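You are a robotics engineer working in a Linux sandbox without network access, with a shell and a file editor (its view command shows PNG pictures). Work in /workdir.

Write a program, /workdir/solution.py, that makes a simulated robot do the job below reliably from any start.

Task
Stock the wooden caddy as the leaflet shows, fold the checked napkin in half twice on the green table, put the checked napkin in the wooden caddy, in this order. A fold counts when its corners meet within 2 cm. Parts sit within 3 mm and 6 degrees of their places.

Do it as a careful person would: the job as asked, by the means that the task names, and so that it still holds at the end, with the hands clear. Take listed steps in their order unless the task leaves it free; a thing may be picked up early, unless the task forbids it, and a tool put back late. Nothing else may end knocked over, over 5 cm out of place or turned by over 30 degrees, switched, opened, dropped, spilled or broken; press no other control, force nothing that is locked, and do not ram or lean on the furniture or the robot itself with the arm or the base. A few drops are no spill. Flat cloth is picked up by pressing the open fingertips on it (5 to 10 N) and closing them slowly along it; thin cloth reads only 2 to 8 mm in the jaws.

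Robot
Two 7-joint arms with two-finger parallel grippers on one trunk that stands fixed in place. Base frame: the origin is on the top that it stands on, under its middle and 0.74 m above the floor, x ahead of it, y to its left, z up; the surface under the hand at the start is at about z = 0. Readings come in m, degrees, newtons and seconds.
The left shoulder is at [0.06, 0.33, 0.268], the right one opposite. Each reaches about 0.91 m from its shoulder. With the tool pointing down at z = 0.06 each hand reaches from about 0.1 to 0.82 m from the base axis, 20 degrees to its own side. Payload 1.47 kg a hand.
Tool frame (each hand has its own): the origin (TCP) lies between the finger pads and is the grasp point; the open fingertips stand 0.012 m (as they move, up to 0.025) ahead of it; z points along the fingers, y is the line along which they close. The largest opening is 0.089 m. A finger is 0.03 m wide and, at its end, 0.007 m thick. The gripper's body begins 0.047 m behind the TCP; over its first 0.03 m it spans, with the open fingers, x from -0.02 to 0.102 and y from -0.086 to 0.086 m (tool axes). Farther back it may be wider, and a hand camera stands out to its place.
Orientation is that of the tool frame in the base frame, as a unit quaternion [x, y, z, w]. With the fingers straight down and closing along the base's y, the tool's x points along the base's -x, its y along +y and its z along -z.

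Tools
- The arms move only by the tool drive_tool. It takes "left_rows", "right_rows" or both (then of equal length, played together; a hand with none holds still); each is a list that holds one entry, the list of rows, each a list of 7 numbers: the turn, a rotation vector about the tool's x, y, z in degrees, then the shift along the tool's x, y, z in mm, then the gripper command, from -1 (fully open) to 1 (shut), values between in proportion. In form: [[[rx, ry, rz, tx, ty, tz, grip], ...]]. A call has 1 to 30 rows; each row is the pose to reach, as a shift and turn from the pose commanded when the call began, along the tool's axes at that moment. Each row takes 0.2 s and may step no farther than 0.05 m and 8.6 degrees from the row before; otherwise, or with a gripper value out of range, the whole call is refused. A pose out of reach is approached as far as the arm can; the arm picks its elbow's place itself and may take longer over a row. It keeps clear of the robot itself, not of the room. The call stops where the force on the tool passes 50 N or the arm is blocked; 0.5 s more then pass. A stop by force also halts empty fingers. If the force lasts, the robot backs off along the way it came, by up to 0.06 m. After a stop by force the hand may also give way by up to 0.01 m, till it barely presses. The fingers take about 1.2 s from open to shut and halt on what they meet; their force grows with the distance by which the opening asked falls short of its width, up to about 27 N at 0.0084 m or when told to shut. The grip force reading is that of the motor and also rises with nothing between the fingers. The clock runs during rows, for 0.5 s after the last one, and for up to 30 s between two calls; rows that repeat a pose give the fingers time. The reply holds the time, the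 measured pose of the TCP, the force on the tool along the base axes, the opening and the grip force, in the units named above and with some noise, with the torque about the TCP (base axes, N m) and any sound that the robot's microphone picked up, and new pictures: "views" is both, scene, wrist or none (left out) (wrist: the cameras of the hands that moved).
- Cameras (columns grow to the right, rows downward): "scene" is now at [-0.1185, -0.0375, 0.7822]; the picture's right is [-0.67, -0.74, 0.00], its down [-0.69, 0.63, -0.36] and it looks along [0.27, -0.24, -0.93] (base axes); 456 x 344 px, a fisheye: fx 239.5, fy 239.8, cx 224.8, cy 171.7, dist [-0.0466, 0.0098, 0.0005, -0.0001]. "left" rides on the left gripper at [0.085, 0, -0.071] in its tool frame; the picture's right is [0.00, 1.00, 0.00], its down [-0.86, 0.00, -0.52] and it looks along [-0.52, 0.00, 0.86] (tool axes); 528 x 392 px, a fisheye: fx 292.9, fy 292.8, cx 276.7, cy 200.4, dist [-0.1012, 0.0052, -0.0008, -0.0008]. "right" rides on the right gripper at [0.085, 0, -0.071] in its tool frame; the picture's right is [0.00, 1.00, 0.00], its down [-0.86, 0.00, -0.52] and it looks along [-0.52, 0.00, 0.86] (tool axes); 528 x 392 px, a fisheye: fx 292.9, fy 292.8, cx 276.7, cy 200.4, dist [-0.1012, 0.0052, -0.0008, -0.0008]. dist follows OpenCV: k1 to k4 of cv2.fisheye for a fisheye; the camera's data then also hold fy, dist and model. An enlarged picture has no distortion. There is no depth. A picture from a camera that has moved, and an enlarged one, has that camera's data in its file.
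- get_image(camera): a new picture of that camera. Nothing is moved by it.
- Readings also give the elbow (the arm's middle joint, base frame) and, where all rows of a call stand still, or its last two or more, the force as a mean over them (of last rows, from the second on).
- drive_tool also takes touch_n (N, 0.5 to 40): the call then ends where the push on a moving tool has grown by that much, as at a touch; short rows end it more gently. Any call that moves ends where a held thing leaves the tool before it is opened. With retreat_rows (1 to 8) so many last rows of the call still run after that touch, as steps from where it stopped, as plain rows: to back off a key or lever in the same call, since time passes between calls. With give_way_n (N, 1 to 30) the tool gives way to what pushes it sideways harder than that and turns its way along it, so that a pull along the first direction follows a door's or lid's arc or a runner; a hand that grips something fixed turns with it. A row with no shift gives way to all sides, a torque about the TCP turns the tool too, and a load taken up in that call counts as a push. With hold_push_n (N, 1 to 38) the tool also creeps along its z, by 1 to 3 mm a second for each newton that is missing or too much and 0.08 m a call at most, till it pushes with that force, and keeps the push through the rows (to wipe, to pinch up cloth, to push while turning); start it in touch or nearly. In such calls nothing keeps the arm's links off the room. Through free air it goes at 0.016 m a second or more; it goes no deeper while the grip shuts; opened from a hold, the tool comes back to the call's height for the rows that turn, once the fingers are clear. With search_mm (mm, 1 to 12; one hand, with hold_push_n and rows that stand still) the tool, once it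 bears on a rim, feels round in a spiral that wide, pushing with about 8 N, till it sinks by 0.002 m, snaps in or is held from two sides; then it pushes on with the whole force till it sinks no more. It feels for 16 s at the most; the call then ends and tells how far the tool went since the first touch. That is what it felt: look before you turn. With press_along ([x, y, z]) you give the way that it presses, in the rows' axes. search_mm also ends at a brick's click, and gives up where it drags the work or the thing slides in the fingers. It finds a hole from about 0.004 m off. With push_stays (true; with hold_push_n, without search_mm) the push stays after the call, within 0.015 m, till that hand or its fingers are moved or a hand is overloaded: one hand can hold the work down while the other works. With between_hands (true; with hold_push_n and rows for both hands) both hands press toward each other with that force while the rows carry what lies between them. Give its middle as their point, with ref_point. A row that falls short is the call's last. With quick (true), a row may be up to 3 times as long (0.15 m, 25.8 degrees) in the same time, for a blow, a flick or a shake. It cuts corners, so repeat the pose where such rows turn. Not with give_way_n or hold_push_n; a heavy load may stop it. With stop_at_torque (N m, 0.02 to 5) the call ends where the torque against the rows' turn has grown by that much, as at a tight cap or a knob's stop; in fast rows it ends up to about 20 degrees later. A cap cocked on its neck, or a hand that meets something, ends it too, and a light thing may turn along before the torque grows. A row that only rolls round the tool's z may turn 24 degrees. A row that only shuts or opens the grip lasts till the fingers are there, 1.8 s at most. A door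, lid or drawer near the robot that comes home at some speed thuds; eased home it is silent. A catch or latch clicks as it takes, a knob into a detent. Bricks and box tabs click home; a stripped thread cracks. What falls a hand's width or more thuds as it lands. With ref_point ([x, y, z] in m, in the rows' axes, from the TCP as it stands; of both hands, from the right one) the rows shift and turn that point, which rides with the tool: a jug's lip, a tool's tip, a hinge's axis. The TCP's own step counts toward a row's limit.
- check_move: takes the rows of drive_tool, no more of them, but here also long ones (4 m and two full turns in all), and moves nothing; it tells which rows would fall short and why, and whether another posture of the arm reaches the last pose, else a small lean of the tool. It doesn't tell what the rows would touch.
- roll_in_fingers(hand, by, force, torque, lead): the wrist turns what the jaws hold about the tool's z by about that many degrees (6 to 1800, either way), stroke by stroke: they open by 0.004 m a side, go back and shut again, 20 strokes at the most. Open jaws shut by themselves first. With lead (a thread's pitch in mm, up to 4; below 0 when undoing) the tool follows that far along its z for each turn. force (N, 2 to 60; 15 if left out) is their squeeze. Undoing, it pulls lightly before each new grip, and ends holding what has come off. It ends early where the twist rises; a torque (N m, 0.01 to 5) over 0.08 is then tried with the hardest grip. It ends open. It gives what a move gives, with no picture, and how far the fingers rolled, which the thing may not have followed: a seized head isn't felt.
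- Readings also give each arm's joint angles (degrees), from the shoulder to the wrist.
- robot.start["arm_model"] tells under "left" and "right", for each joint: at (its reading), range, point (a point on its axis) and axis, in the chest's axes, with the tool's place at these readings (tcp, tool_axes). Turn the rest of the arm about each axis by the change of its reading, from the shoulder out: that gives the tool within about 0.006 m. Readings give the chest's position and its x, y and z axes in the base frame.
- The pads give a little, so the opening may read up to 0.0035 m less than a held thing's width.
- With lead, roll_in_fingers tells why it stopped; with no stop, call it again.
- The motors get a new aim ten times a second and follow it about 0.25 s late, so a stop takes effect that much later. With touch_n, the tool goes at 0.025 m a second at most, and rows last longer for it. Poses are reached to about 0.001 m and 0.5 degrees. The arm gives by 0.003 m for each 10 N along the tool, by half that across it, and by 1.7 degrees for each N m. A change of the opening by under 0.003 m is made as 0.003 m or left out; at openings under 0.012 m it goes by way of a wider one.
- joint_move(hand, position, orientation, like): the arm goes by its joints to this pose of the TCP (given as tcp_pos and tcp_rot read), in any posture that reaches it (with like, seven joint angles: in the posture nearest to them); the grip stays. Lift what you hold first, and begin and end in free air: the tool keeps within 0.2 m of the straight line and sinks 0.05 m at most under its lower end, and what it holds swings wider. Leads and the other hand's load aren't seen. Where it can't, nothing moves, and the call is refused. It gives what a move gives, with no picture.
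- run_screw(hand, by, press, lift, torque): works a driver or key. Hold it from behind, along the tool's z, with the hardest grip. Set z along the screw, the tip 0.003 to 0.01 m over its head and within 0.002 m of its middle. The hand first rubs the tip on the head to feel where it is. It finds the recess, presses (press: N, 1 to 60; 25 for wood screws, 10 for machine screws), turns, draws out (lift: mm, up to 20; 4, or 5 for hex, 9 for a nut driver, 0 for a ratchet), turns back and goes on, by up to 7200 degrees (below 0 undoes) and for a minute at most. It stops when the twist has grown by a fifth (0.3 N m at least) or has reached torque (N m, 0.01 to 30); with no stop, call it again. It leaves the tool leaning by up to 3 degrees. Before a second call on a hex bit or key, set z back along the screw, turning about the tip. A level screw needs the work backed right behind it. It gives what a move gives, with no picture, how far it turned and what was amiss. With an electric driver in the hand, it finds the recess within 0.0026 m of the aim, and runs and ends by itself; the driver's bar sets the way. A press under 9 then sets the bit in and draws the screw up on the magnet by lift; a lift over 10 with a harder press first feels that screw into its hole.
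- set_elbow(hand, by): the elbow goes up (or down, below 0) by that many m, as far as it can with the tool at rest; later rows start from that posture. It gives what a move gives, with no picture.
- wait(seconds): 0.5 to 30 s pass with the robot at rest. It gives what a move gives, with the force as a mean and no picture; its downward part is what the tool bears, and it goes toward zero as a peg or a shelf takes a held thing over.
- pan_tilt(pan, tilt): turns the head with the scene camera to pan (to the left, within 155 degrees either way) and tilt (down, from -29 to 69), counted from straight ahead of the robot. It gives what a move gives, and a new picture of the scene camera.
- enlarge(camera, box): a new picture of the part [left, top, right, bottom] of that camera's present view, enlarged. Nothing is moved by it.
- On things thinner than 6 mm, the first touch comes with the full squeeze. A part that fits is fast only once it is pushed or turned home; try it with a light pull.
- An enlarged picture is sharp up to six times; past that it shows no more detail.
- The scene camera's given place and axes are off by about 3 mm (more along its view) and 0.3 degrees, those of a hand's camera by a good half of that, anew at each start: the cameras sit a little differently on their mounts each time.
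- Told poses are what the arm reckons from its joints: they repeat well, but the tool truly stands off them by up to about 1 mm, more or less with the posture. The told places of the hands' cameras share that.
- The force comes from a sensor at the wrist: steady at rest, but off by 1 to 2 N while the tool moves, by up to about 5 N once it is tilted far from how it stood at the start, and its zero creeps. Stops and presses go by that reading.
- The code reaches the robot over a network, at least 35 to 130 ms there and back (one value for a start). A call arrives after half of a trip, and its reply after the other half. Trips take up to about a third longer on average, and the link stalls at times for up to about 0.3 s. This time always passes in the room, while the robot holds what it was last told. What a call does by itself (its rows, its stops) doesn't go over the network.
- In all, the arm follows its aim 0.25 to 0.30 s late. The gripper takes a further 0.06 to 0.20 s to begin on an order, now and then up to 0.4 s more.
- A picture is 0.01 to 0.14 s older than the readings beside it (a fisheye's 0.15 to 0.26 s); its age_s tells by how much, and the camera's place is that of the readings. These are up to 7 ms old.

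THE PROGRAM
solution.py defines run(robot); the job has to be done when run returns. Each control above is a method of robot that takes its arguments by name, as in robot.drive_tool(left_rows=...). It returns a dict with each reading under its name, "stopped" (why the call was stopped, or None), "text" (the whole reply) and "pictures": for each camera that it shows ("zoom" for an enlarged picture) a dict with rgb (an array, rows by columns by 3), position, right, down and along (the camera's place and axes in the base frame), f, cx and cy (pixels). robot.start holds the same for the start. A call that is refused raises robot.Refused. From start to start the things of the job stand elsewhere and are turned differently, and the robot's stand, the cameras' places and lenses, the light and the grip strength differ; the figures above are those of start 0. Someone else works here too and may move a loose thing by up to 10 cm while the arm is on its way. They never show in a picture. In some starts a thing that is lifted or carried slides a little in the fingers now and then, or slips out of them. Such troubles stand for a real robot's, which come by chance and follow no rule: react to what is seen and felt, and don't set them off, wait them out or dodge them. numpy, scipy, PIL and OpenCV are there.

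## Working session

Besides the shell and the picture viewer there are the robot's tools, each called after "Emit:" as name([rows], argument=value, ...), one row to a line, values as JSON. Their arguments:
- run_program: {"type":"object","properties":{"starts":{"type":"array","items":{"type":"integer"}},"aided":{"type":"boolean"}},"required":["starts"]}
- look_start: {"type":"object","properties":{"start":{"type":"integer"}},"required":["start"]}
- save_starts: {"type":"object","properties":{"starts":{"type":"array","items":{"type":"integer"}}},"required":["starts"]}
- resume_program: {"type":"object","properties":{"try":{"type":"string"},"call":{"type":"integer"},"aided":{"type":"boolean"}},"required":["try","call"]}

Start 0 reads:
clock: 0.0
left_tcp_pos: [0.4624, -0.0169, 0.2972]
left_tcp_rot: [0.0, 1.0, 0.0, 0.0]
left_force: [0.0, 0.0, 0.0]
left_wrist_torque: [0.0, 0.0, 0.0]
left_gripper_width: 0.0888
left_grasp_force: 0.0
left_joint angles: [30.2, 10.5, 11.8, 92.9, -2.2, 76.9, -137.7]
left_elbow: [0.1451, 0.2682, 0.5469]
right_tcp_pos: [0.4137, -0.4899, 0.2754]
right_tcp_rot: [-0.001, 1.0, -0.002, 0.001]
right_force: [0.0, 0.0, 0.0]
right_wrist_torque: [0.0, 0.0, 0.0]
right_gripper_width: 0.0888
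right_grasp_force: 0.1
right_joint angles: [-69.0, -22.9, 38.5, 126.4, 14.7, 72.2, 142.6]
right_elbow: [0.0631, -0.2471, 0.554]
chest position: [-0.0001, 0.0002, 0.2681]
chest axes: [[1.0, 0.0, 0.0], [0.0, 1.0, 0.0], [0.0, 0.0, 1.0]]
head pan, tilt: [-42.1, 68.8]
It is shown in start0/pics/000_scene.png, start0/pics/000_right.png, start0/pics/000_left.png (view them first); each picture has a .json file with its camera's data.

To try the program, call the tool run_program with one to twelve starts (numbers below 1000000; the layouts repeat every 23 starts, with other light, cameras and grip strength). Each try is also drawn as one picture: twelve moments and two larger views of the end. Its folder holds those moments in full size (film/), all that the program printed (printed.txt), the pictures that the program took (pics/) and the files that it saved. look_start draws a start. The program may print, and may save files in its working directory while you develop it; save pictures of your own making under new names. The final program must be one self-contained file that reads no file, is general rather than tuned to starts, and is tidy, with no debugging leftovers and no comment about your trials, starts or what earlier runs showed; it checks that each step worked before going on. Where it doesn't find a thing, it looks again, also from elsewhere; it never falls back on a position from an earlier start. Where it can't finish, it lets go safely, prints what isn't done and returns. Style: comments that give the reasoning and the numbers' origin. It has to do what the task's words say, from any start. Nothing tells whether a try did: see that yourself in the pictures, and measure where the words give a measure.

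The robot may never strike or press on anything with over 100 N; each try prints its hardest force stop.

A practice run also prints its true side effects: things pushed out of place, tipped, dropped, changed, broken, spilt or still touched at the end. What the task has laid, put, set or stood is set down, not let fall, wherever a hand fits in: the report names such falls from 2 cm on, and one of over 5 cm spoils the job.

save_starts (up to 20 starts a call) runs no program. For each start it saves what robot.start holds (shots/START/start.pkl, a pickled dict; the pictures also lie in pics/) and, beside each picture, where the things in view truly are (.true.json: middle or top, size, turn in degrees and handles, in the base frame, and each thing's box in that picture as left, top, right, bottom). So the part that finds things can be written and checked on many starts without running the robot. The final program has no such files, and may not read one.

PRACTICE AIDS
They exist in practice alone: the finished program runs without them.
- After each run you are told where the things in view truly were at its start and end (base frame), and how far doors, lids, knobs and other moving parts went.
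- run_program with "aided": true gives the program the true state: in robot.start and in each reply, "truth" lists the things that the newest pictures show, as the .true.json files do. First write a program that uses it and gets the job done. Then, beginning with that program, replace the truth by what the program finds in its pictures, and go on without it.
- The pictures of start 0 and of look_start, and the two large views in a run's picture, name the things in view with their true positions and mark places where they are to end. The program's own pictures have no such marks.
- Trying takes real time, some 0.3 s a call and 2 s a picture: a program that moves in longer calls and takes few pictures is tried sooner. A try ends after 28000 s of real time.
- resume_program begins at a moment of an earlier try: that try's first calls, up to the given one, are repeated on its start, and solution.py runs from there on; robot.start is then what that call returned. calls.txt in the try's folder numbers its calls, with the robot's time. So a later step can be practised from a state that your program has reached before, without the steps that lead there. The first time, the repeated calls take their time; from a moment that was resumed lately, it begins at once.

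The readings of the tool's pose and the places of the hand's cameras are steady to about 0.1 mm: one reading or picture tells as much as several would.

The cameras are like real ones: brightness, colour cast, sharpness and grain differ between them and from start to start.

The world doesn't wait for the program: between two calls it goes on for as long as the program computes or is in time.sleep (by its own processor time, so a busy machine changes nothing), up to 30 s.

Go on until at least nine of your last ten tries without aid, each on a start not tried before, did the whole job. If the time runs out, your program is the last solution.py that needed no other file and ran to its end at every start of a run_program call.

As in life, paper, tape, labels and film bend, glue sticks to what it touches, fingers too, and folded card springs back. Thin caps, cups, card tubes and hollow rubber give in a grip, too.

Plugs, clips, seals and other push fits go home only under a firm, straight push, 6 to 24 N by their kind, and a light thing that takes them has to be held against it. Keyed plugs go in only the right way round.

```bash
cd /workdir; ls -laR . | head -50; cat start0/pics/*.json; nproc; free -g; python3 -c "import cv2, scipy, numpy; print(cv2.__version__, scipy.__version__, numpy.__version__)"
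```

```text
.:
total 16
drwxr-xr-x  4 agent agent 4096 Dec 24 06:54 .
drwxr-xr-x 22 root  root  4096 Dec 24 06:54 ..
drwxr-xr-x  2 agent agent 4096 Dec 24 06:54 pics
drwxr-xr-x  3 agent agent 4096 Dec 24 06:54 start0

./pics:
total 8
drwxr-xr-x 2 agent agent 4096 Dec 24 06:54 .
drwxr-xr-x 4 agent agent 4096 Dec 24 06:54 ..

./start0:
total 12
drwxr-xr-x 3 agent agent 4096 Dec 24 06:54 .
drwxr-xr-x 4 agent agent 4096 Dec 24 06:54 ..
drwxr-xr-x 2 agent agent 4096 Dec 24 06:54 pics

./start0/pics:
total 828
drwxr-xr-x 2 agent agent   4096 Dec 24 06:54 .
drwxr-xr-x 3 agent agent   4096 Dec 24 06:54 ..
-rw-r--r-- 1 agent agent    272 Jan  1  1970 000_left.json
-rw-r--r-- 1 agent agent 270458 Jan  1  1970 000_left.png
-rw-r--r-- 1 agent agent    275 Jan  1  1970 000_right.json
-rw-r--r-- 1 agent agent 321461 Jan  1  1970 000_right.png
-rw-r--r-- 1 agent agent    275 Jan  1  1970 000_scene.json
-rw-r--r-- 1 agent agent 226874 Jan  1  1970 000_scene.png
{"position": [0.3773, -0.0158, 0.3679], "right": [-0.0015, 1.0, 0.0003], "down": [0.8569, 0.001, 0.5156], "along": [0.5156, 0.001, -0.8569], "f": 292.9, "cx": 276.7, "cy": 200.4, "fy": 292.8, "dist": [-0.1012, 0.0052, -0.0008, -0.0008], "model": "fisheye", "age_s": 0.241}{"position": [0.3296, -0.4899, 0.3458], "right": [-0.003, 1.0, -0.0023], "down": [0.8555, 0.0037, 0.5179], "along": [0.5179, -0.0004, -0.8554], "f": 292.9, "cx": 276.7, "cy": 200.4, "fy": 292.8, "dist": [-0.1012, 0.0052, -0.0008, -0.0008], "model": "fisheye", "age_s": 0.177}{"position": [-0.1185, -0.0375, 0.7822], "right": [-0.671, -0.7415, 0.0], "down": [-0.6911, 0.6254, -0.3624], "along": [0.2687, -0.2431, -0.932], "f": 239.5, "cx": 224.8, "cy": 171.7, "fy": 239.8, "dist": [-0.0466, 0.0098, 0.0005, -0.0001], "model": "fisheye", "age_s": 0.18}2
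               total        used        free      shared  buff/cache   available
Mem:               3           0           3           0           0           3
Swap:              0           0           0
4.12.0 1.16.1 2.3.5
```

View /workdir/start0/pics/000_scene.png

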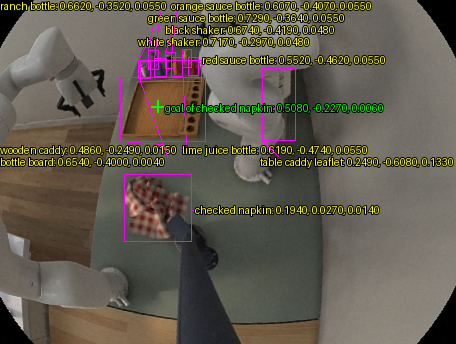

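View /workdir/start0/pics/000_right.png

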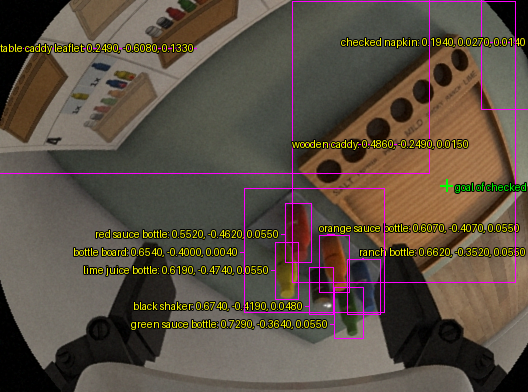

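View /workdir/start0/pics/000_left.png

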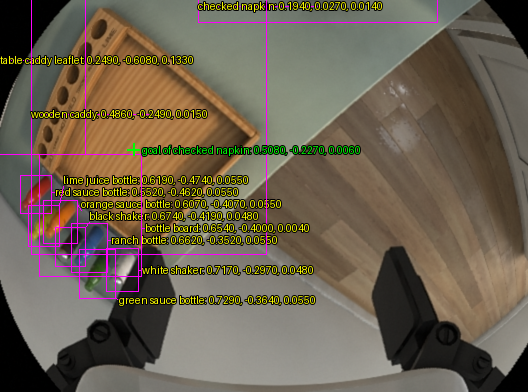

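Emit:
save_starts(starts=[0,1,2,3,4,5,6,7,8,9,10,11,12,13,14,15,16,17,18,19])

```text
shots/0: start.pkl, pics/000_scene.true.json, pics/000_right.true.json, pics/000_left.true.json
shots/1: start.pkl, pics/000_scene.true.json, pics/000_right.true.json, pics/000_left.true.json
shots/2: start.pkl, pics/000_scene.true.json, pics/000_right.true.json, pics/000_left.true.json
shots/3: start.pkl, pics/000_scene.true.json, pics/000_right.true.json, pics/000_left.true.json
shots/4: start.pkl, pics/000_scene.true.json, pics/000_right.true.json, pics/000_left.true.json
shots/5: start.pkl, pics/000_scene.true.json, pics/000_right.true.json, pics/000_left.true.json
shots/6: start.pkl, pics/000_scene.true.json, pics/000_right.true.json, pics/000_left.true.json
shots/7: start.pkl, pics/000_scene.true.json, pics/000_right.true.json, pics/000_left.true.json
shots/8: start.pkl, pics/000_scene.true.json, pics/000_right.true.json, pics/000_left.true.json
shots/9: start.pkl, pics/000_scene.true.json, pics/000_right.true.json, pics/000_left.true.json
shots/10: start.pkl, pics/000_scene.true.json, pics/000_right.true.json, pics/000_left.true.json
shots/11: start.pkl, pics/000_scene.true.json, pics/000_right.true.json, pics/000_left.true.json
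shots/12: start.pkl, pics/000_scene.true.json, pics/000_right.true.json, pics/000_left.true.json
shots/13: start.pkl, pics/000_scene.true.json, pics/000_right.true.json, pics/000_left.true.json
shots/14: start.pkl, pics/000_scene.true.json, pics/000_right.true.json, pics/000_left.true.json
shots/15: start.pkl, pics/000_scene.true.json, pics/000_right.true.json, pics/000_left.true.json
shots/16: start.pkl, pics/000_scene.true.json, pics/000_right.true.json, pics/000_left.true.json
shots/17: start.pkl, pics/000_scene.true.json, pics/000_right.true.json, pics/000_left.true.json
shots/18: start.pkl, pics/000_scene.true.json, pics/000_right.true.json, pics/000_left.true.json
shots/19: start.pkl, pics/000_scene.true.json, pics/000_right.true.json, pics/000_left.true.json
```

Emit:
save_starts(starts=[20,21,22])

```text
shots/20: start.pkl, pics/000_scene.true.json, pics/000_right.true.json, pics/000_left.true.json
shots/21: start.pkl, pics/000_scene.true.json, pics/000_right.true.json, pics/000_left.true.json
shots/22: start.pkl, pics/000_scene.true.json, pics/000_right.true.json, pics/000_left.true.json
```

```bash
cd /workdir; ls shots/0 shots/0/pics; cat shots/0/pics/000_scene.true.json; echo; python3 -c "
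import pickle
d=pickle.load(open('shots/0/start.pkl','rb'))
for k,v in d.items():
    if k=='pictures':
        for c,p in v.items(): print(c,{a:(b if a!='rgb' else b.shape) for a,b in p.items()})
    else: print(k,repr(v))
"
```

```text
shots/0:
pics
start.pkl

shots/0/pics:
000_left.json
000_left.png
000_left.true.json
000_right.json
000_right.png
000_right.true.json
000_scene.json
000_scene.png
000_scene.true.json
{"time_s": 0.0, "things": [{"name": "white shaker", "centre": [0.717, -0.297, 0.048], "size": [0.03, 0.03, 0.079], "yaw": 135.0, "tilt": 0, "foot_top_z": [0.008, 0.087], "box": [138, 61, 150, 78]}, {"name": "black shaker", "centre": [0.674, -0.419, 0.048], "size": [0.03, 0.03, 0.079], "yaw": 135.0, "tilt": 0, "foot_top_z": [0.008, 0.087], "box": [165, 52, 175, 68]}, {"name": "red sauce bottle", "centre": [0.552, -0.462, 0.055], "size": [0.03, 0.03, 0.093], "yaw": 135.0, "tilt": 0, "foot_top_z": [0.008, 0.101], "box": [188, 57, 198, 75]}, {"name": "green sauce bottle", "centre": [0.729, -0.364, 0.055], "size": [0.03, 0.03, 0.093], "yaw": 135.0, "tilt": 0, "foot_top_z": [0.008, 0.101], "box": [148, 50, 158, 69]}, {"name": "orange sauce bottle", "centre": [0.607, -0.407, 0.055], "size": [0.03, 0.03, 0.093], "yaw": 135.0, "tilt": 0, "foot_top_z": [0.008, 0.101], "box": [171, 57, 182, 76]}, {"name": "ranch bottle", "centre": [0.662, -0.352, 0.055], "size": [0.03, 0.03, 0.093], "yaw": 135.0, "tilt": 0, "foot_top_z": [0.008, 0.101], "box": [154, 58, 166, 76]}, {"name": "lime juice bottle", "centre": [0.619, -0.474, 0.055], "size": [0.03, 0.03, 0.093], "yaw": 135.0, "tilt": 0, "foot_top_z": [0.008, 0.101], "box": [182, 49, 191, 67]}, {"name": "checked napkin", "centre": [0.194, 0.027, 0.014], "corners": [[0.306, 0.03, 0.016], [0.168, 0.155, 0.001], [0.054, 0.047, 0.023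], [0.12, -0.092, 0.001]], "top_z": 0.052, "own_corners": [[0.247, 0.031, 0.001], [0.231, -0.056, 0.004], [0.12, -0.092, 0.001], [0.168, 0.155, 0.001]], "lies_open": 0.35, "box": [124, 174, 191, 241]}, {"name": "green table", "top": [0.214, -0.26, 0.0], "size": [1.21, 0.815], "yaw": 135.0}, {"name": "wooden caddy", "top": [0.508, -0.227, 0.006], "size": [0.27, 0.232], "yaw": 135.0}, {"name": "table caddy leaflet", "centre": [0.249, -0.608, 0.133], "size": [0.42, 0.193, 0.265], "yaw": 127.0, "tilt": 0, "foot_top_z": [0.0, 0.265], "box": [262, 68, 295, 140]}, {"name": "wooden caddy", "centre": [0.486, -0.249, 0.015], "size": [0.29, 0.315, 0.03], "yaw": 135.0, "tilt": 0, "foot_top_z": [0.0, 0.03], "box": [120, 77, 205, 141]}, {"name": "bottle board", "centre": [0.654, -0.4, 0.004], "size": [0.1, 0.29, 0.008], "yaw": 135.0, "tilt": 0, "foot_top_z": [0.0, 0.008], "box": [140, 60, 201, 81]}]}
stopped None
text 'clock: 0.0\nleft_tcp_pos: [0.4624, -0.0169, 0.2972]\nleft_tcp_rot: [0.0, 1.0, 0.0, 0.0]\nleft_force: [0.0, 0.0, 0.0]\nleft_wrist_torque: [0.0, 0.0, 0.0]\nleft_gripper_width: 0.0888\nleft_grasp_force: 0.0\nleft_joint angles: [30.2, 10.5, 11.8, 92.9, -2.2, 76.9, -137.7]\nleft_elbow: [0.1451, 0.2682, 0.5469]\nright_tcp_pos: [0.4137, -0.4899, 0.2754]\nright_tcp_rot: [-0.001, 1.0, -0.002, 0.001]\nright_force: [0.0, 0.0, 0.0]\nright_wrist_torque: [0.0, 0.0, 0.0]\nright_gripper_width: 0.0888\nright_grasp_force: 0.1\nright_joint angles: [-69.0, -22.9, 38.5, 126.4, 14.7, 72.2, 142.6]\nright_elbow: [0.0631, -0.2471, 0.554]\nchest position: [-0.0001, 0.0002, 0.2681]\nchest axes: [[1.0, 0.0, 0.0], [0.0, 1.0, 0.0], [0.0, 0.0, 1.0]]\nhead pan, tilt: [-42.1, 68.8]'
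clock 0.0
left_tcp_pos [0.4624, -0.0169, 0.2972]
left_tcp_rot [0.0, 1.0, 0.0, 0.0]
left_force [0.0, 0.0, 0.0]
left_wrist_torque [0.0, 0.0, 0.0]
left_gripper_width 0.0888
left_grasp_force 0.0
left_joint angles [30.2, 10.5, 11.8, 92.9, -2.2, 76.9, -137.7]
left_elbow [0.1451, 0.2682, 0.5469]
right_tcp_pos [0.4137, -0.4899, 0.2754]
right_tcp_rot [-0.001, 1.0, -0.002, 0.001]
right_force [0.0, 0.0, 0.0]
right_wrist_torque [0.0, 0.0, 0.0]
right_gripper_width 0.0888
right_grasp_force 0.1
right_joint angles [-69.0, -22.9, 38.5, 126.4, 14.7, 72.2, 142.6]
right_elbow [0.0631, -0.2471, 0.554]
chest position [-0.0001, 0.0002, 0.2681]
chest axes [[1.0, 0.0, 0.0], [0.0, 1.0, 0.0], [0.0, 0.0, 1.0]]
head pan, tilt [-42.1, 68.8]
scene {'position': array([-0.1185, -0.0375,  0.7822]), 'right': array([-0.671 , -0.7415,  0.    ]), 'down': array([-0.6911,  0.6254, -0.3624]), 'along': array([ 0.2687, -0.2431, -0.932 ]), 'f': 239.5, 'cx': 224.8, 'cy': 171.7, 'fy': 239.8, 'dist': array([-0.0466,  0.0098,  0.0005, -0.0001]), 'model': 'fisheye', 'age_s': 0.18, 'rgb': (344, 456, 3)}
right {'position': array([ 0.3296, -0.4899,  0.3458]), 'right': array([-0.003 ,  1.    , -0.0023]), 'down': array([0.8555, 0.0037, 0.5179]), 'along': array([ 5.179e-01, -4.000e-04, -8.554e-01]), 'f': 292.9, 'cx': 276.7, 'cy': 200.4, 'fy': 292.8, 'dist': array([-0.1012,  0.0052, -0.0008, -0.0008]), 'model': 'fisheye', 'age_s': 0.177, 'rgb': (392, 528, 3)}
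left {'position': array([ 0.3773, -0.0158,  0.3679]), 'right': array([-1.5e-03,  1.0e+00,  3.0e-04]), 'down': array([0.8569, 0.001 , 0.5156]), 'along': array([ 0.5156,  0.001 , -0.8569]), 'f': 292.9, 'cx': 276.7, 'cy': 200.4, 'fy': 292.8, 'dist': array([-0.1012,  0.0052, -0.0008, -0.0008]), 'model': 'fisheye', 'age_s': 0.241, 'rgb': (392, 528, 3)}
arm_model {'left': {'at': [30.16, 10.52, 11.82, 92.89, -2.17, 76.85, -137.72], 'range': [[-175.0, 175.0], [-116.0, 118.0], [-175.0, 175.0], [-3.0, 181.0], [-175.0, 175.0], [-95.0, 178.0], [-175.0, 175.0]], 'point': [[0.06, 0.33, 0.0], [0.06, 0.33, 0.0], [0.1062, 0.3031, 0.2881], [0.1445, 0.2685, 0.2787], [0.4063, 0.0344, 0.2761], [0.4063, 0.0344, 0.2761], [0.4625, -0.0167, 0.179]], 'axis': [[0.0, 0.0, -1.0], [0.5023, 0.8647, 0.0], [-0.1578, 0.0917, -0.9832], [0.6659, 0.7451, -0.0374], [-0.7203, 0.6551, 0.2279], [0.6728, 0.7399, -0.0005], [0.0007, 0.0001, 1.0]], 'slides': [False, False, False, False, False, False, False], 'tcp': [0.4624, -0.0168, 0.0292], 'tool_axes': [[-1.0, 0.0, 0.0007], [0.0, 1.0, -0.0001], [-0.0007, -0.0001, -1.0]]}, 'right': {'at': [-69.02, -22.89, 38.52, 126.43, 14.67, 72.22, 142.62], 'range': [[-175.0, 175.0], [-116.0, 118.0], [-175.0, 175.0], [-3.0, 181.0], [-175.0, 175.0], [-95.0, 178.0], [-175.0, 175.0]], 'point': [[0.06, -0.33, 0.0], [0.06, -0.33, 0.0], [0.0192, -0.2236, 0.27], [0.0633, -0.2472, 0.2859], [0.3529, -0.4432, 0.2539], [0.3529, -0.4432, 0.2539], [0.4136, -0.4895, 0.1571]], 'axis': [[0.0, 0.0, 1.0], [0.9337, 0.3581, 0.0], [-0.1393, 0.3632, 0.9213], [0.5251, 0.8158, -0.2422], [0.7582, -0.5777, -0.3022], [0.6059, 0.7956, -0.0009], [0.0021, -0.0026, -1.0]], 'slides': [False, False, False, False, False, False, False], 'tcp': [0.4139, -0.4899, 0.0073], 'tool_axes': [[-1.0, -0.0015, -0.0021], [-0.0015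, 1.0, -0.0026], [0.0021, -0.0026, -1.0]]}}
```

```bash
cd /workdir; mkdir -p tmp; cat > tmp/mont.py <<'E'
import sys,cv2,numpy as np
def mont(files,out,cols=4,scale=1.0,labels=None):
    ims=[cv2.imread(f) if isinstance(f,str) else f for f in files]
    ims=[cv2.resize(i,None,fx=scale,fy=scale,interpolation=cv2.INTER_CUBIC if scale>1 else cv2.INTER_AREA) for i in ims]
    h=max(i.shape[0] for i in ims);w=max(i.shape[1] for i in ims)
    rows=(len(ims)+cols-1)//cols
    M=np.zeros((rows*h,cols*w,3),np.uint8)
    for k,i in enumerate(ims):
        i=i.copy()
        cv2.putText(i,str(labels[k] if labels else k),(5,18),0,0.6,(0,255,255),2)
        M[k//cols*h:k//cols*h+i.shape[0],k%cols*w:k%cols*w+i.shape[1]]=i
    cv2.imwrite(out,M)
if __name__=='__main__':
    mont(sys.argv[4:],sys.argv[1],int(sys.argv[2]),float(sys.argv[3]),[f.split('/')[-1][:-4] for f in sys.argv[4:]])
E
python3 -c "
import sys; sys.path.insert(0,'tmp')
from mont import *
mont(['shots/%d/pics/000_scene.png'%i for i in range(12)],'tmp/a.png',4)
mont(['shots/%d/pics/000_scene.png'%i for i in range(12,23)],'tmp/b.png',4,labels=list(range(12,23)))
"
```

```text
(no output)
```

View /workdir/tmp/a.png

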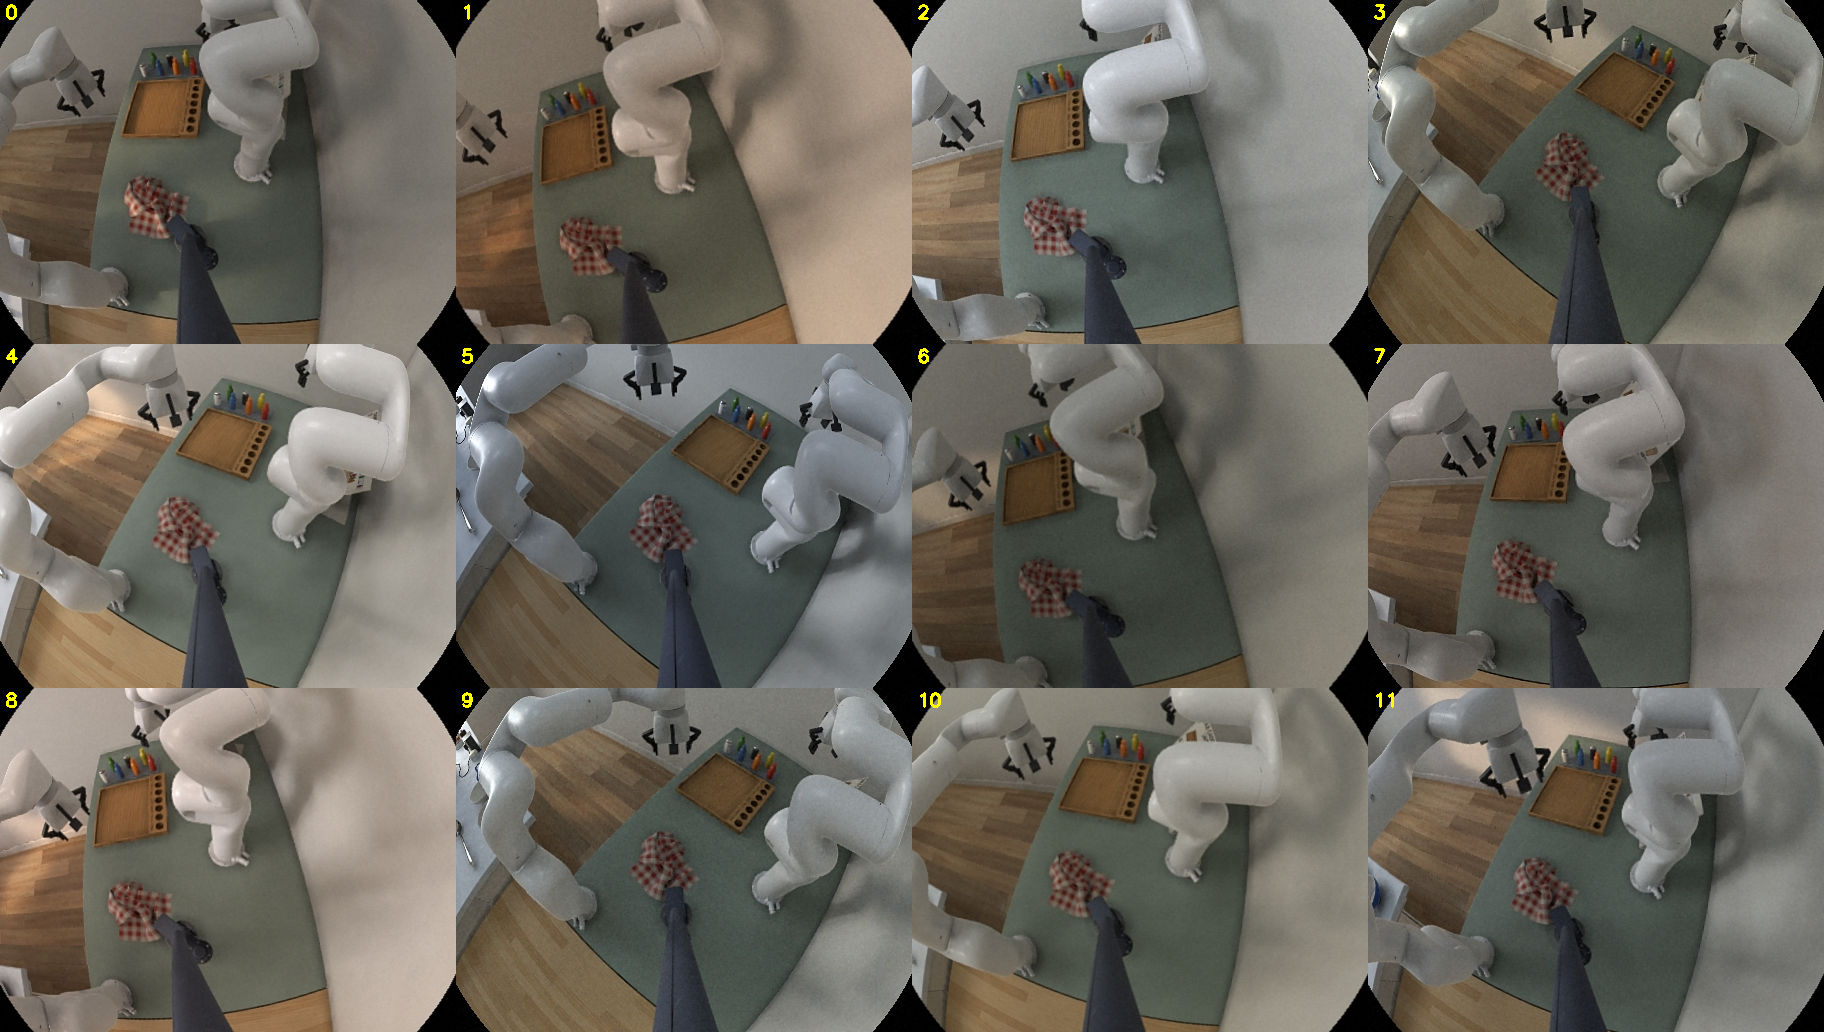

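View /workdir/tmp/b.png

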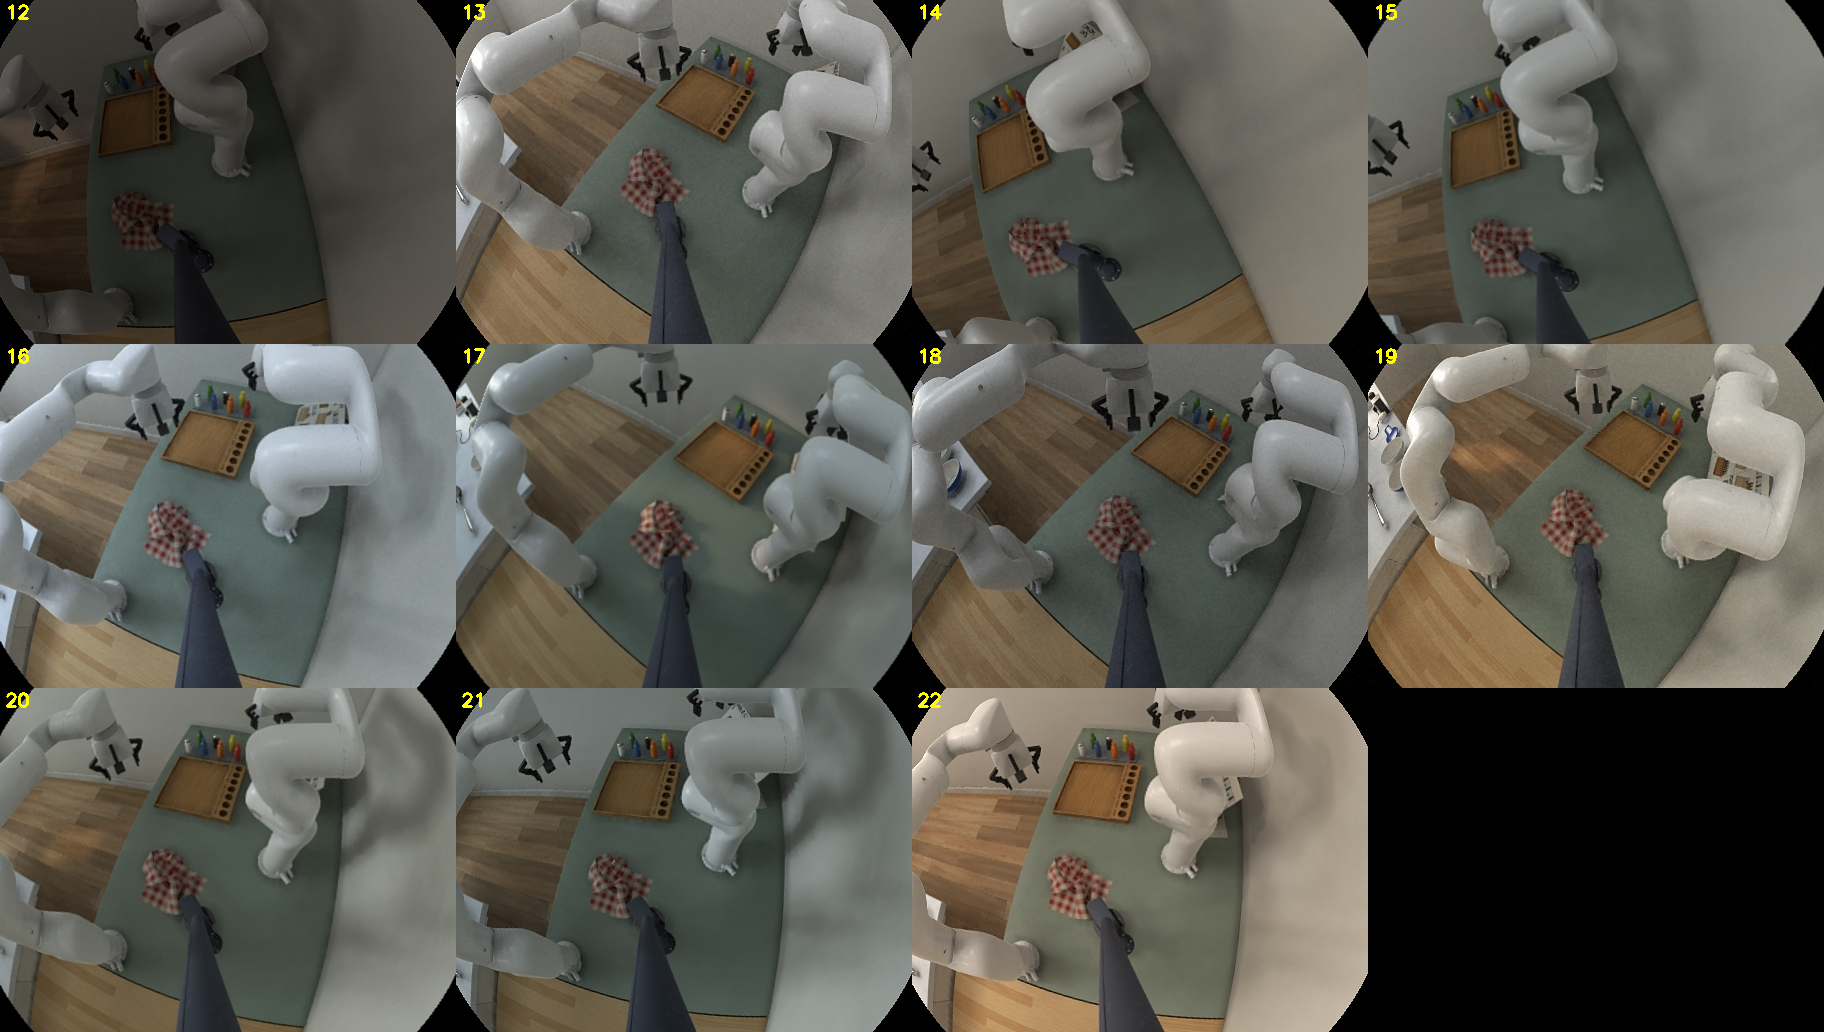

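```bash
cd /workdir; python3 -c "
import json,pickle,numpy as np
for i in range(23):
    T={}
    for c in ['scene','left','right']:
        for t in json.load(open(f'shots/{i}/pics/000_{c}.true.json'))['things']:
            T[t['name']+('_top' if 'top' in t else '')]=t
    d=pickle.load(open(f'shots/{i}/start.pkl','rb'))
    n=T['checked napkin']
    print(i,'table',T['green table_top']['top'][:2],T['green table_top']['yaw'],'caddy',T['wooden caddy']['centre'][:2],T['wooden caddy']['yaw'],'board',T['bottle board']['centre'][:2],T['bottle board']['yaw'],'leaf',T['table caddy leaflet']['centre'][:2],T['table caddy leaflet']['yaw'])
    print('    nap',n['centre'],n['top_z'],n['own_corners'],n['lies_open'])
    cy=np.radians(T['wooden caddy']['yaw']);c=np.array(T['wooden caddy']['centre'][:2]);R=np.array([[np.cos(cy),np.sin(cy)],[-np.sin(cy),np.cos(cy)]])
    print('    ',{k[:5]:np.round(R@(np.array(v['centre'][:2])-c),3).tolist() for k,v in T.items() if 'bottle' in k or 'shaker' in k})
    print('    ',d['left_tcp_pos'],d['right_tcp_pos'],d['head pan, tilt'],d['pictures']['scene']['position'],d['chest position'], set(T)-{'white shaker','black shaker','red sauce bottle','green sauce bottle','orange sauce bottle','ranch bottle','lime juice bottle','checked napkin','green table_top','wooden caddy_top','table caddy leaflet','wooden caddy','bottle board'})
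"
```

```text
0 table [0.214, -0.26] 135.0 caddy [0.486, -0.249] 135.0 board [0.654, -0.4] 135.0 leaf [0.249, -0.608] 127.0
    nap [0.194, 0.027, 0.014] 0.052 [[0.247, 0.031, 0.001], [0.231, -0.056, 0.004], [0.12, -0.092, 0.001], [0.168, 0.155, 0.001]] 0.35
     {'white': [-0.197, -0.129], 'black': [-0.253, -0.013], 'red s': [-0.197, 0.104], 'green': [-0.253, -0.091], 'orang': [-0.197, 0.026], 'ranch': [-0.197, -0.052], 'lime ': [-0.253, 0.065], 'bottl': [-0.226, -0.012]}
     [0.4624, -0.0169, 0.2972] [0.4137, -0.4899, 0.2754] [-42.1, 68.8] [-0.1185 -0.0375  0.7822] [-0.0001, 0.0002, 0.2681] set()Traceback (most recent call last):
  File "<string>", line 10, in <module>
    print(i,'table',T['green table_top']['top'][:2],T['green table_top']['yaw'],'caddy',T['wooden caddy']['centre'][:2],T['wooden caddy']['yaw'],'board',T['bottle board']['centre'][:2],T['bottle board']['yaw'],'leaf',T['table caddy leaflet']['centre'][:2],T['table caddy leaflet']['yaw'])
                                                                                                                                                         ~^^^^^^^^^^^^^^^^
KeyError: 'bottle board'
```

Emit:
look_start(start=4)

```text
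clock: 0.0
left_tcp_pos: [0.3884, -0.0516, 0.3072]
left_tcp_rot: [0.0, 1.0, 0.0, 0.0]
left_force: [0.0, 0.0, 0.0]
left_wrist_torque: [0.0, 0.0, 0.0]
left_gripper_width: 0.0889
left_grasp_force: 0.0
left_joint angles: [46.0, 4.7, 3.5, 98.4, -0.3, 77.0, -130.5]
left_elbow: [0.1111, 0.2728, 0.5559]
right_tcp_pos: [0.3646, -0.4982, 0.366]
right_tcp_rot: [-0.001, 1.0, 0.0, -0.002]
right_force: [0.0, 0.0, 0.0]
right_wrist_torque: [0.0, 0.0, 0.0]
right_gripper_width: 0.0889
right_grasp_force: 0.0
right_joint angles: [-58.8, -27.1, 22.2, 117.8, 9.8, 87.8, 140.7]
right_elbow: [0.03, -0.2431, 0.5511]
chest position: [0.0001, -0.0002, 0.2682]
chest axes: [[1.0, 0.0, 0.0], [0.0, 1.0, 0.0], [0.0, 0.0, 1.0]]
head pan, tilt: [-20.8, 68.8]
pictures: runs/003_start4/pics/000_scene.png, runs/003_start4/pics/000_right.png, runs/003_start4/pics/000_left.png
```

```bash
cd /workdir; cat > tmp/tab.py <<'E'
import json,pickle,numpy as np
for i in range(23):
    T={}
    for c in ['scene','left','right']:
        for t in json.load(open(f'shots/{i}/pics/000_{c}.true.json'))['things']:
            T[t['name']+('_top' if 'top' in t else '')]=t
    d=pickle.load(open(f'shots/{i}/start.pkl','rb'))
    n=T['checked napkin']
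    g=lambda k,f='centre':(T[k][f][:2],T[k]['yaw']) if k in T else None
    print(i,'table',g('green table_top','top'),'caddy',g('wooden caddy'),'board',g('bottle board'),'leaf',g('table caddy leaflet'))
    print('    nap',n['centre'],n['top_z'],[c[:2] for c in n['own_corners']],n['lies_open'])
    cy=np.radians(T['wooden caddy']['yaw']);c=np.array(T['wooden caddy']['centre'][:2]);R=np.array([[np.cos(cy),np.sin(cy)],[-np.sin(cy),np.cos(cy)]])
    if i<6: print('    ',{k[:5]:np.round(R@(np.array(v['centre'][:2])-c),3).tolist() for k,v in T.items() if 'bottle' in k or 'shaker' in k})
    print('    ',d['pictures']['scene']['position'],d['pictures']['scene']['f'],d['pictures']['left']['f'],d['pictures']['left']['rgb'].shape, set(T)-{'white shaker','black shaker','red sauce bottle','green sauce bottle','orange sauce bottle','ranch bottle','lime juice bottle','checked napkin','green table_top','wooden caddy_top','table caddy leaflet','wooden caddy','bottle board'})
E
python3 tmp/tab.py
```

```text
0 table ([0.214, -0.26], 135.0) caddy ([0.486, -0.249], 135.0) board ([0.654, -0.4], 135.0) leaf ([0.249, -0.608], 127.0)
    nap [0.194, 0.027, 0.014] 0.052 [[0.247, 0.031], [0.231, -0.056], [0.12, -0.092], [0.168, 0.155]] 0.35
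     {'white': [-0.197, -0.129], 'black': [-0.253, -0.013], 'red s': [-0.197, 0.104], 'green': [-0.253, -0.091], 'orang': [-0.197, 0.026], 'ranch': [-0.197, -0.052], 'lime ': [-0.253, 0.065], 'bottl': [-0.226, -0.012]}
     [-0.1185 -0.0375  0.7822] 239.5 292.9 (392, 528, 3) set()
1 table ([0.214, -0.26], 135.0) caddy ([0.486, -0.249], 135.0) board None leaf ([0.346, -0.633], 123.0)
    nap [0.194, 0.027, 0.014] 0.052 [[0.247, 0.031], [0.231, -0.056], [0.12, -0.092], [0.168, 0.155]] 0.35
     {'white': [-0.197, -0.129], 'black': [-0.253, -0.013], 'red s': [-0.197, 0.104], 'green': [-0.253, -0.091], 'orang': [-0.197, 0.026], 'ranch': [-0.197, -0.052], 'lime ': [-0.253, 0.065]}
     [-0.1303 -0.0522  0.7854] 239.5 292.9 (392, 528, 3) set()
2 table ([0.214, -0.26], 135.0) caddy ([0.486, -0.249], 135.0) board None leaf ([0.263, -0.629], 122.0)
    nap [0.194, 0.027, 0.014] 0.052 [[0.247, 0.031], [0.231, -0.056], [0.12, -0.092], [0.168, 0.155]] 0.35
     {'white': [-0.197, -0.129], 'black': [-0.253, -0.013], 'red s': [-0.197, 0.104], 'green': [-0.253, -0.091], 'orang': [-0.197, 0.026], 'ranch': [-0.197, -0.052], 'lime ': [-0.253, 0.065]}
     [-0.1259 -0.046   0.7832] 239.5 292.9 (392, 528, 3) set()
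3 table ([0.214, -0.26], 135.0) caddy ([0.486, -0.249], 135.0) board None leaf ([0.335, -0.607], 139.0)
    nap [0.194, 0.027, 0.014] 0.052 [[0.247, 0.031], [0.231, -0.055], [0.12, -0.092], [0.168, 0.155]] 0.35
     {'white': [-0.197, -0.129], 'black': [-0.253, -0.013], 'red s': [-0.197, 0.104], 'green': [-0.253, -0.091], 'orang': [-0.197, 0.026], 'ranch': [-0.197, -0.052], 'lime ': [-0.253, 0.065]}
     [-0.1086 -0.0083  0.7795] 239.5 292.9 (392, 528, 3) set()
4 table ([0.214, -0.26], 135.0) caddy ([0.486, -0.249], 135.0) board None leaf ([0.186, -0.633], 132.0)
    nap [0.194, 0.027, 0.014] 0.052 [[0.247, 0.031], [0.231, -0.056], [0.12, -0.092], [0.168, 0.155]] 0.35
     {'white': [-0.197, -0.129], 'black': [-0.253, -0.013], 'red s': [-0.197, 0.104], 'green': [-0.253, -0.091], 'orang': [-0.197, 0.026], 'ranch': [-0.197, -0.052], 'lime ': [-0.253, 0.065]}
     [-0.1077 -0.0198  0.7822] 239.5 292.9 (392, 528, 3) set()
5 table ([0.214, -0.26], 135.0) caddy ([0.486, -0.249], 135.0) board ([0.654, -0.399], 135.0) leaf ([0.249, -0.62], 119.0)
    nap [0.194, 0.027, 0.014] 0.052 [[0.247, 0.031], [0.231, -0.055], [0.12, -0.092], [0.168, 0.155]] 0.35
     {'white': [-0.197, -0.129], 'black': [-0.253, -0.013], 'red s': [-0.197, 0.104], 'green': [-0.253, -0.091], 'orang': [-0.197, 0.026], 'ranch': [-0.197, -0.052], 'lime ': [-0.253, 0.065], 'bottl': [-0.225, -0.013]}
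     [-0.1031 -0.0068  0.7832] 239.5 292.9 (392, 528, 3) set()
6 table ([0.214, -0.26], 135.0) caddy ([0.486, -0.249], 135.0) board ([0.654, -0.399], 135.0) leaf ([0.313, -0.635], 128.0)
    nap [0.194, 0.027, 0.014] 0.052 [[0.247, 0.031], [0.231, -0.055], [0.12, -0.092], [0.168, 0.155]] 0.35
     [-0.1272 -0.0515  0.7863] 239.5 292.9 (392, 528, 3) set()
7 table ([0.214, -0.26], 135.0) caddy ([0.486, -0.249], 135.0) board ([0.654, -0.399], 135.0) leaf ([0.298, -0.668], 149.0)
    nap [0.194, 0.027, 0.014] 0.052 [[0.247, 0.031], [0.231, -0.055], [0.12, -0.092], [0.168, 0.155]] 0.35
     [-0.1141 -0.0418  0.7873] 239.5 292.9 (392, 528, 3) set()
8 table ([0.214, -0.26], 135.0) caddy ([0.486, -0.249], 135.0) board ([0.654, -0.4], 135.0) leaf ([0.309, -0.598], 115.0)
    nap [0.194, 0.027, 0.014] 0.052 [[0.247, 0.031], [0.231, -0.056], [0.12, -0.092], [0.168, 0.155]] 0.35
     [-0.1278 -0.0457  0.7822] 239.5 292.9 (392, 528, 3) set()
9 table ([0.214, -0.26], 135.0) caddy ([0.486, -0.249], 135.0) board None leaf ([0.329, -0.606], 120.0)
    nap [0.194, 0.027, 0.014] 0.052 [[0.247, 0.031], [0.231, -0.055], [0.12, -0.092], [0.168, 0.155]] 0.35
     [-0.1043 -0.005   0.7822] 239.5 292.9 (392, 528, 3) set()
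10 table ([0.214, -0.26], 135.0) caddy ([0.486, -0.249], 135.0) board None leaf ([0.297, -0.539], 148.0)
    nap [0.194, 0.027, 0.014] 0.052 [[0.247, 0.031], [0.231, -0.055], [0.12, -0.092], [0.168, 0.155]] 0.35
     [-0.1125 -0.0296  0.7822] 239.5 292.9 (392, 528, 3) set()
11 table ([0.214, -0.26], 135.0) caddy ([0.486, -0.249], 135.0) board ([0.654, -0.4], 135.0) leaf ([0.293, -0.552], 147.0)
    nap [0.194, 0.027, 0.014] 0.052 [[0.247, 0.031], [0.231, -0.056], [0.12, -0.092], [0.168, 0.155]] 0.35
     [-0.107  -0.0266  0.7849] 239.5 292.9 (392, 528, 3) set()
12 table ([0.214, -0.26], 135.0) caddy ([0.486, -0.249], 135.0) board ([0.654, -0.399], 135.0) leaf ([0.359, -0.606], 116.0)
    nap [0.194, 0.027, 0.014] 0.052 [[0.247, 0.031], [0.231, -0.055], [0.12, -0.092], [0.168, 0.155]] 0.35
     [-0.1271 -0.0452  0.7822] 239.5 292.9 (392, 528, 3) set()
13 table ([0.214, -0.26], 135.0) caddy ([0.486, -0.249], 135.0) board ([0.654, -0.399], 135.0) leaf ([0.33, -0.631], 139.0)
    nap [0.194, 0.027, 0.014] 0.052 [[0.247, 0.031], [0.231, -0.055], [0.12, -0.092], [0.168, 0.155]] 0.35
     [-0.1052 -0.0116  0.7822] 239.5 292.9 (392, 528, 3) set()
14 table ([0.214, -0.26], 135.0) caddy ([0.486, -0.249], 135.0) board None leaf ([0.286, -0.662], 147.0)
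    nap [0.194, 0.027, 0.014] 0.052 [[0.247, 0.031], [0.231, -0.055], [0.12, -0.092], [0.168, 0.155]] 0.35
     [-0.1404 -0.0524  0.7822] 239.5 292.9 (392, 528, 3) set()
15 table ([0.214, -0.26], 135.0) caddy ([0.486, -0.249], 135.0) board ([0.654, -0.399], 135.0) leaf ([0.321, -0.571], 128.0)
    nap [0.194, 0.027, 0.014] 0.052 [[0.247, 0.031], [0.231, -0.055], [0.12, -0.092], [0.168, 0.155]] 0.35
     [-0.1322 -0.0537  0.7857] 239.5 292.9 (392, 528, 3) set()
16 table ([0.214, -0.26], 135.0) caddy ([0.486, -0.249], 135.0) board ([0.654, -0.399], 135.0) leaf ([0.292, -0.649], 134.0)
    nap [0.194, 0.027, 0.014] 0.052 [[0.247, 0.031], [0.231, -0.055], [0.12, -0.092], [0.168, 0.155]] 0.35
     [-0.1097 -0.0244  0.7822] 239.5 292.9 (392, 528, 3) set()
17 table ([0.214, -0.26], 135.0) caddy ([0.486, -0.249], 135.0) board ([0.654, -0.399], 135.0) leaf ([0.272, -0.558], 147.0)
    nap [0.194, 0.027, 0.014] 0.052 [[0.247, 0.031], [0.231, -0.055], [0.12, -0.092], [0.168, 0.155]] 0.35
     [-0.1007 -0.0054  0.785 ] 239.5 292.9 (392, 528, 3) set()
18 table ([0.214, -0.26], 135.0) caddy ([0.486, -0.249], 135.0) board ([0.654, -0.399], 135.0) leaf ([0.284, -0.571], 121.0)
    nap [0.194, 0.027, 0.014] 0.052 [[0.247, 0.031], [0.231, -0.055], [0.12, -0.092], [0.168, 0.155]] 0.35
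     [-0.1026 -0.0059  0.7836] 239.5 292.9 (392, 528, 3) set()
19 table ([0.214, -0.26], 135.0) caddy ([0.486, -0.249], 135.0) board None leaf ([0.3, -0.642], 149.0)
    nap [0.194, 0.027, 0.014] 0.052 [[0.247, 0.031], [0.231, -0.055], [0.12, -0.092], [0.168, 0.155]] 0.35
     [-0.1042 -0.0063  0.7816] 239.5 292.9 (392, 528, 3) set()
20 table ([0.214, -0.26], 135.0) caddy ([0.486, -0.249], 135.0) board ([0.654, -0.4], 135.0) leaf ([0.298, -0.626], 128.0)
    nap [0.194, 0.027, 0.014] 0.052 [[0.247, 0.031], [0.231, -0.056], [0.12, -0.092], [0.168, 0.155]] 0.35
     [-0.111  -0.0269  0.7822] 239.5 292.9 (392, 528, 3) set()
21 table ([0.214, -0.26], 135.0) caddy ([0.486, -0.249], 135.0) board None leaf ([0.334, -0.637], 153.0)
    nap [0.194, 0.027, 0.014] 0.052 [[0.247, 0.031], [0.231, -0.055], [0.12, -0.092], [0.168, 0.155]] 0.35
     [-0.1146 -0.0327  0.7821] 239.5 292.9 (392, 528, 3) set()
22 table ([0.214, -0.26], 135.0) caddy ([0.486, -0.249], 135.0) board ([0.654, -0.399], 135.0) leaf ([0.241, -0.581], 146.0)
    nap [0.194, 0.027, 0.014] 0.052 [[0.247, 0.031], [0.231, -0.055], [0.12, -0.092], [0.168, 0.155]] 0.35
     [-0.114  -0.0318  0.7822] 239.5 292.9 (392, 528, 3) set()
```

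```bash
cd /workdir; python3 -c "
import sys; sys.path.insert(0,'tmp')
from mont import *
mont(['shots/%d/pics/000_right.png'%i for i in range(12)],'tmp/a.png',4,0.9)
"
```

```text
(no output)
```

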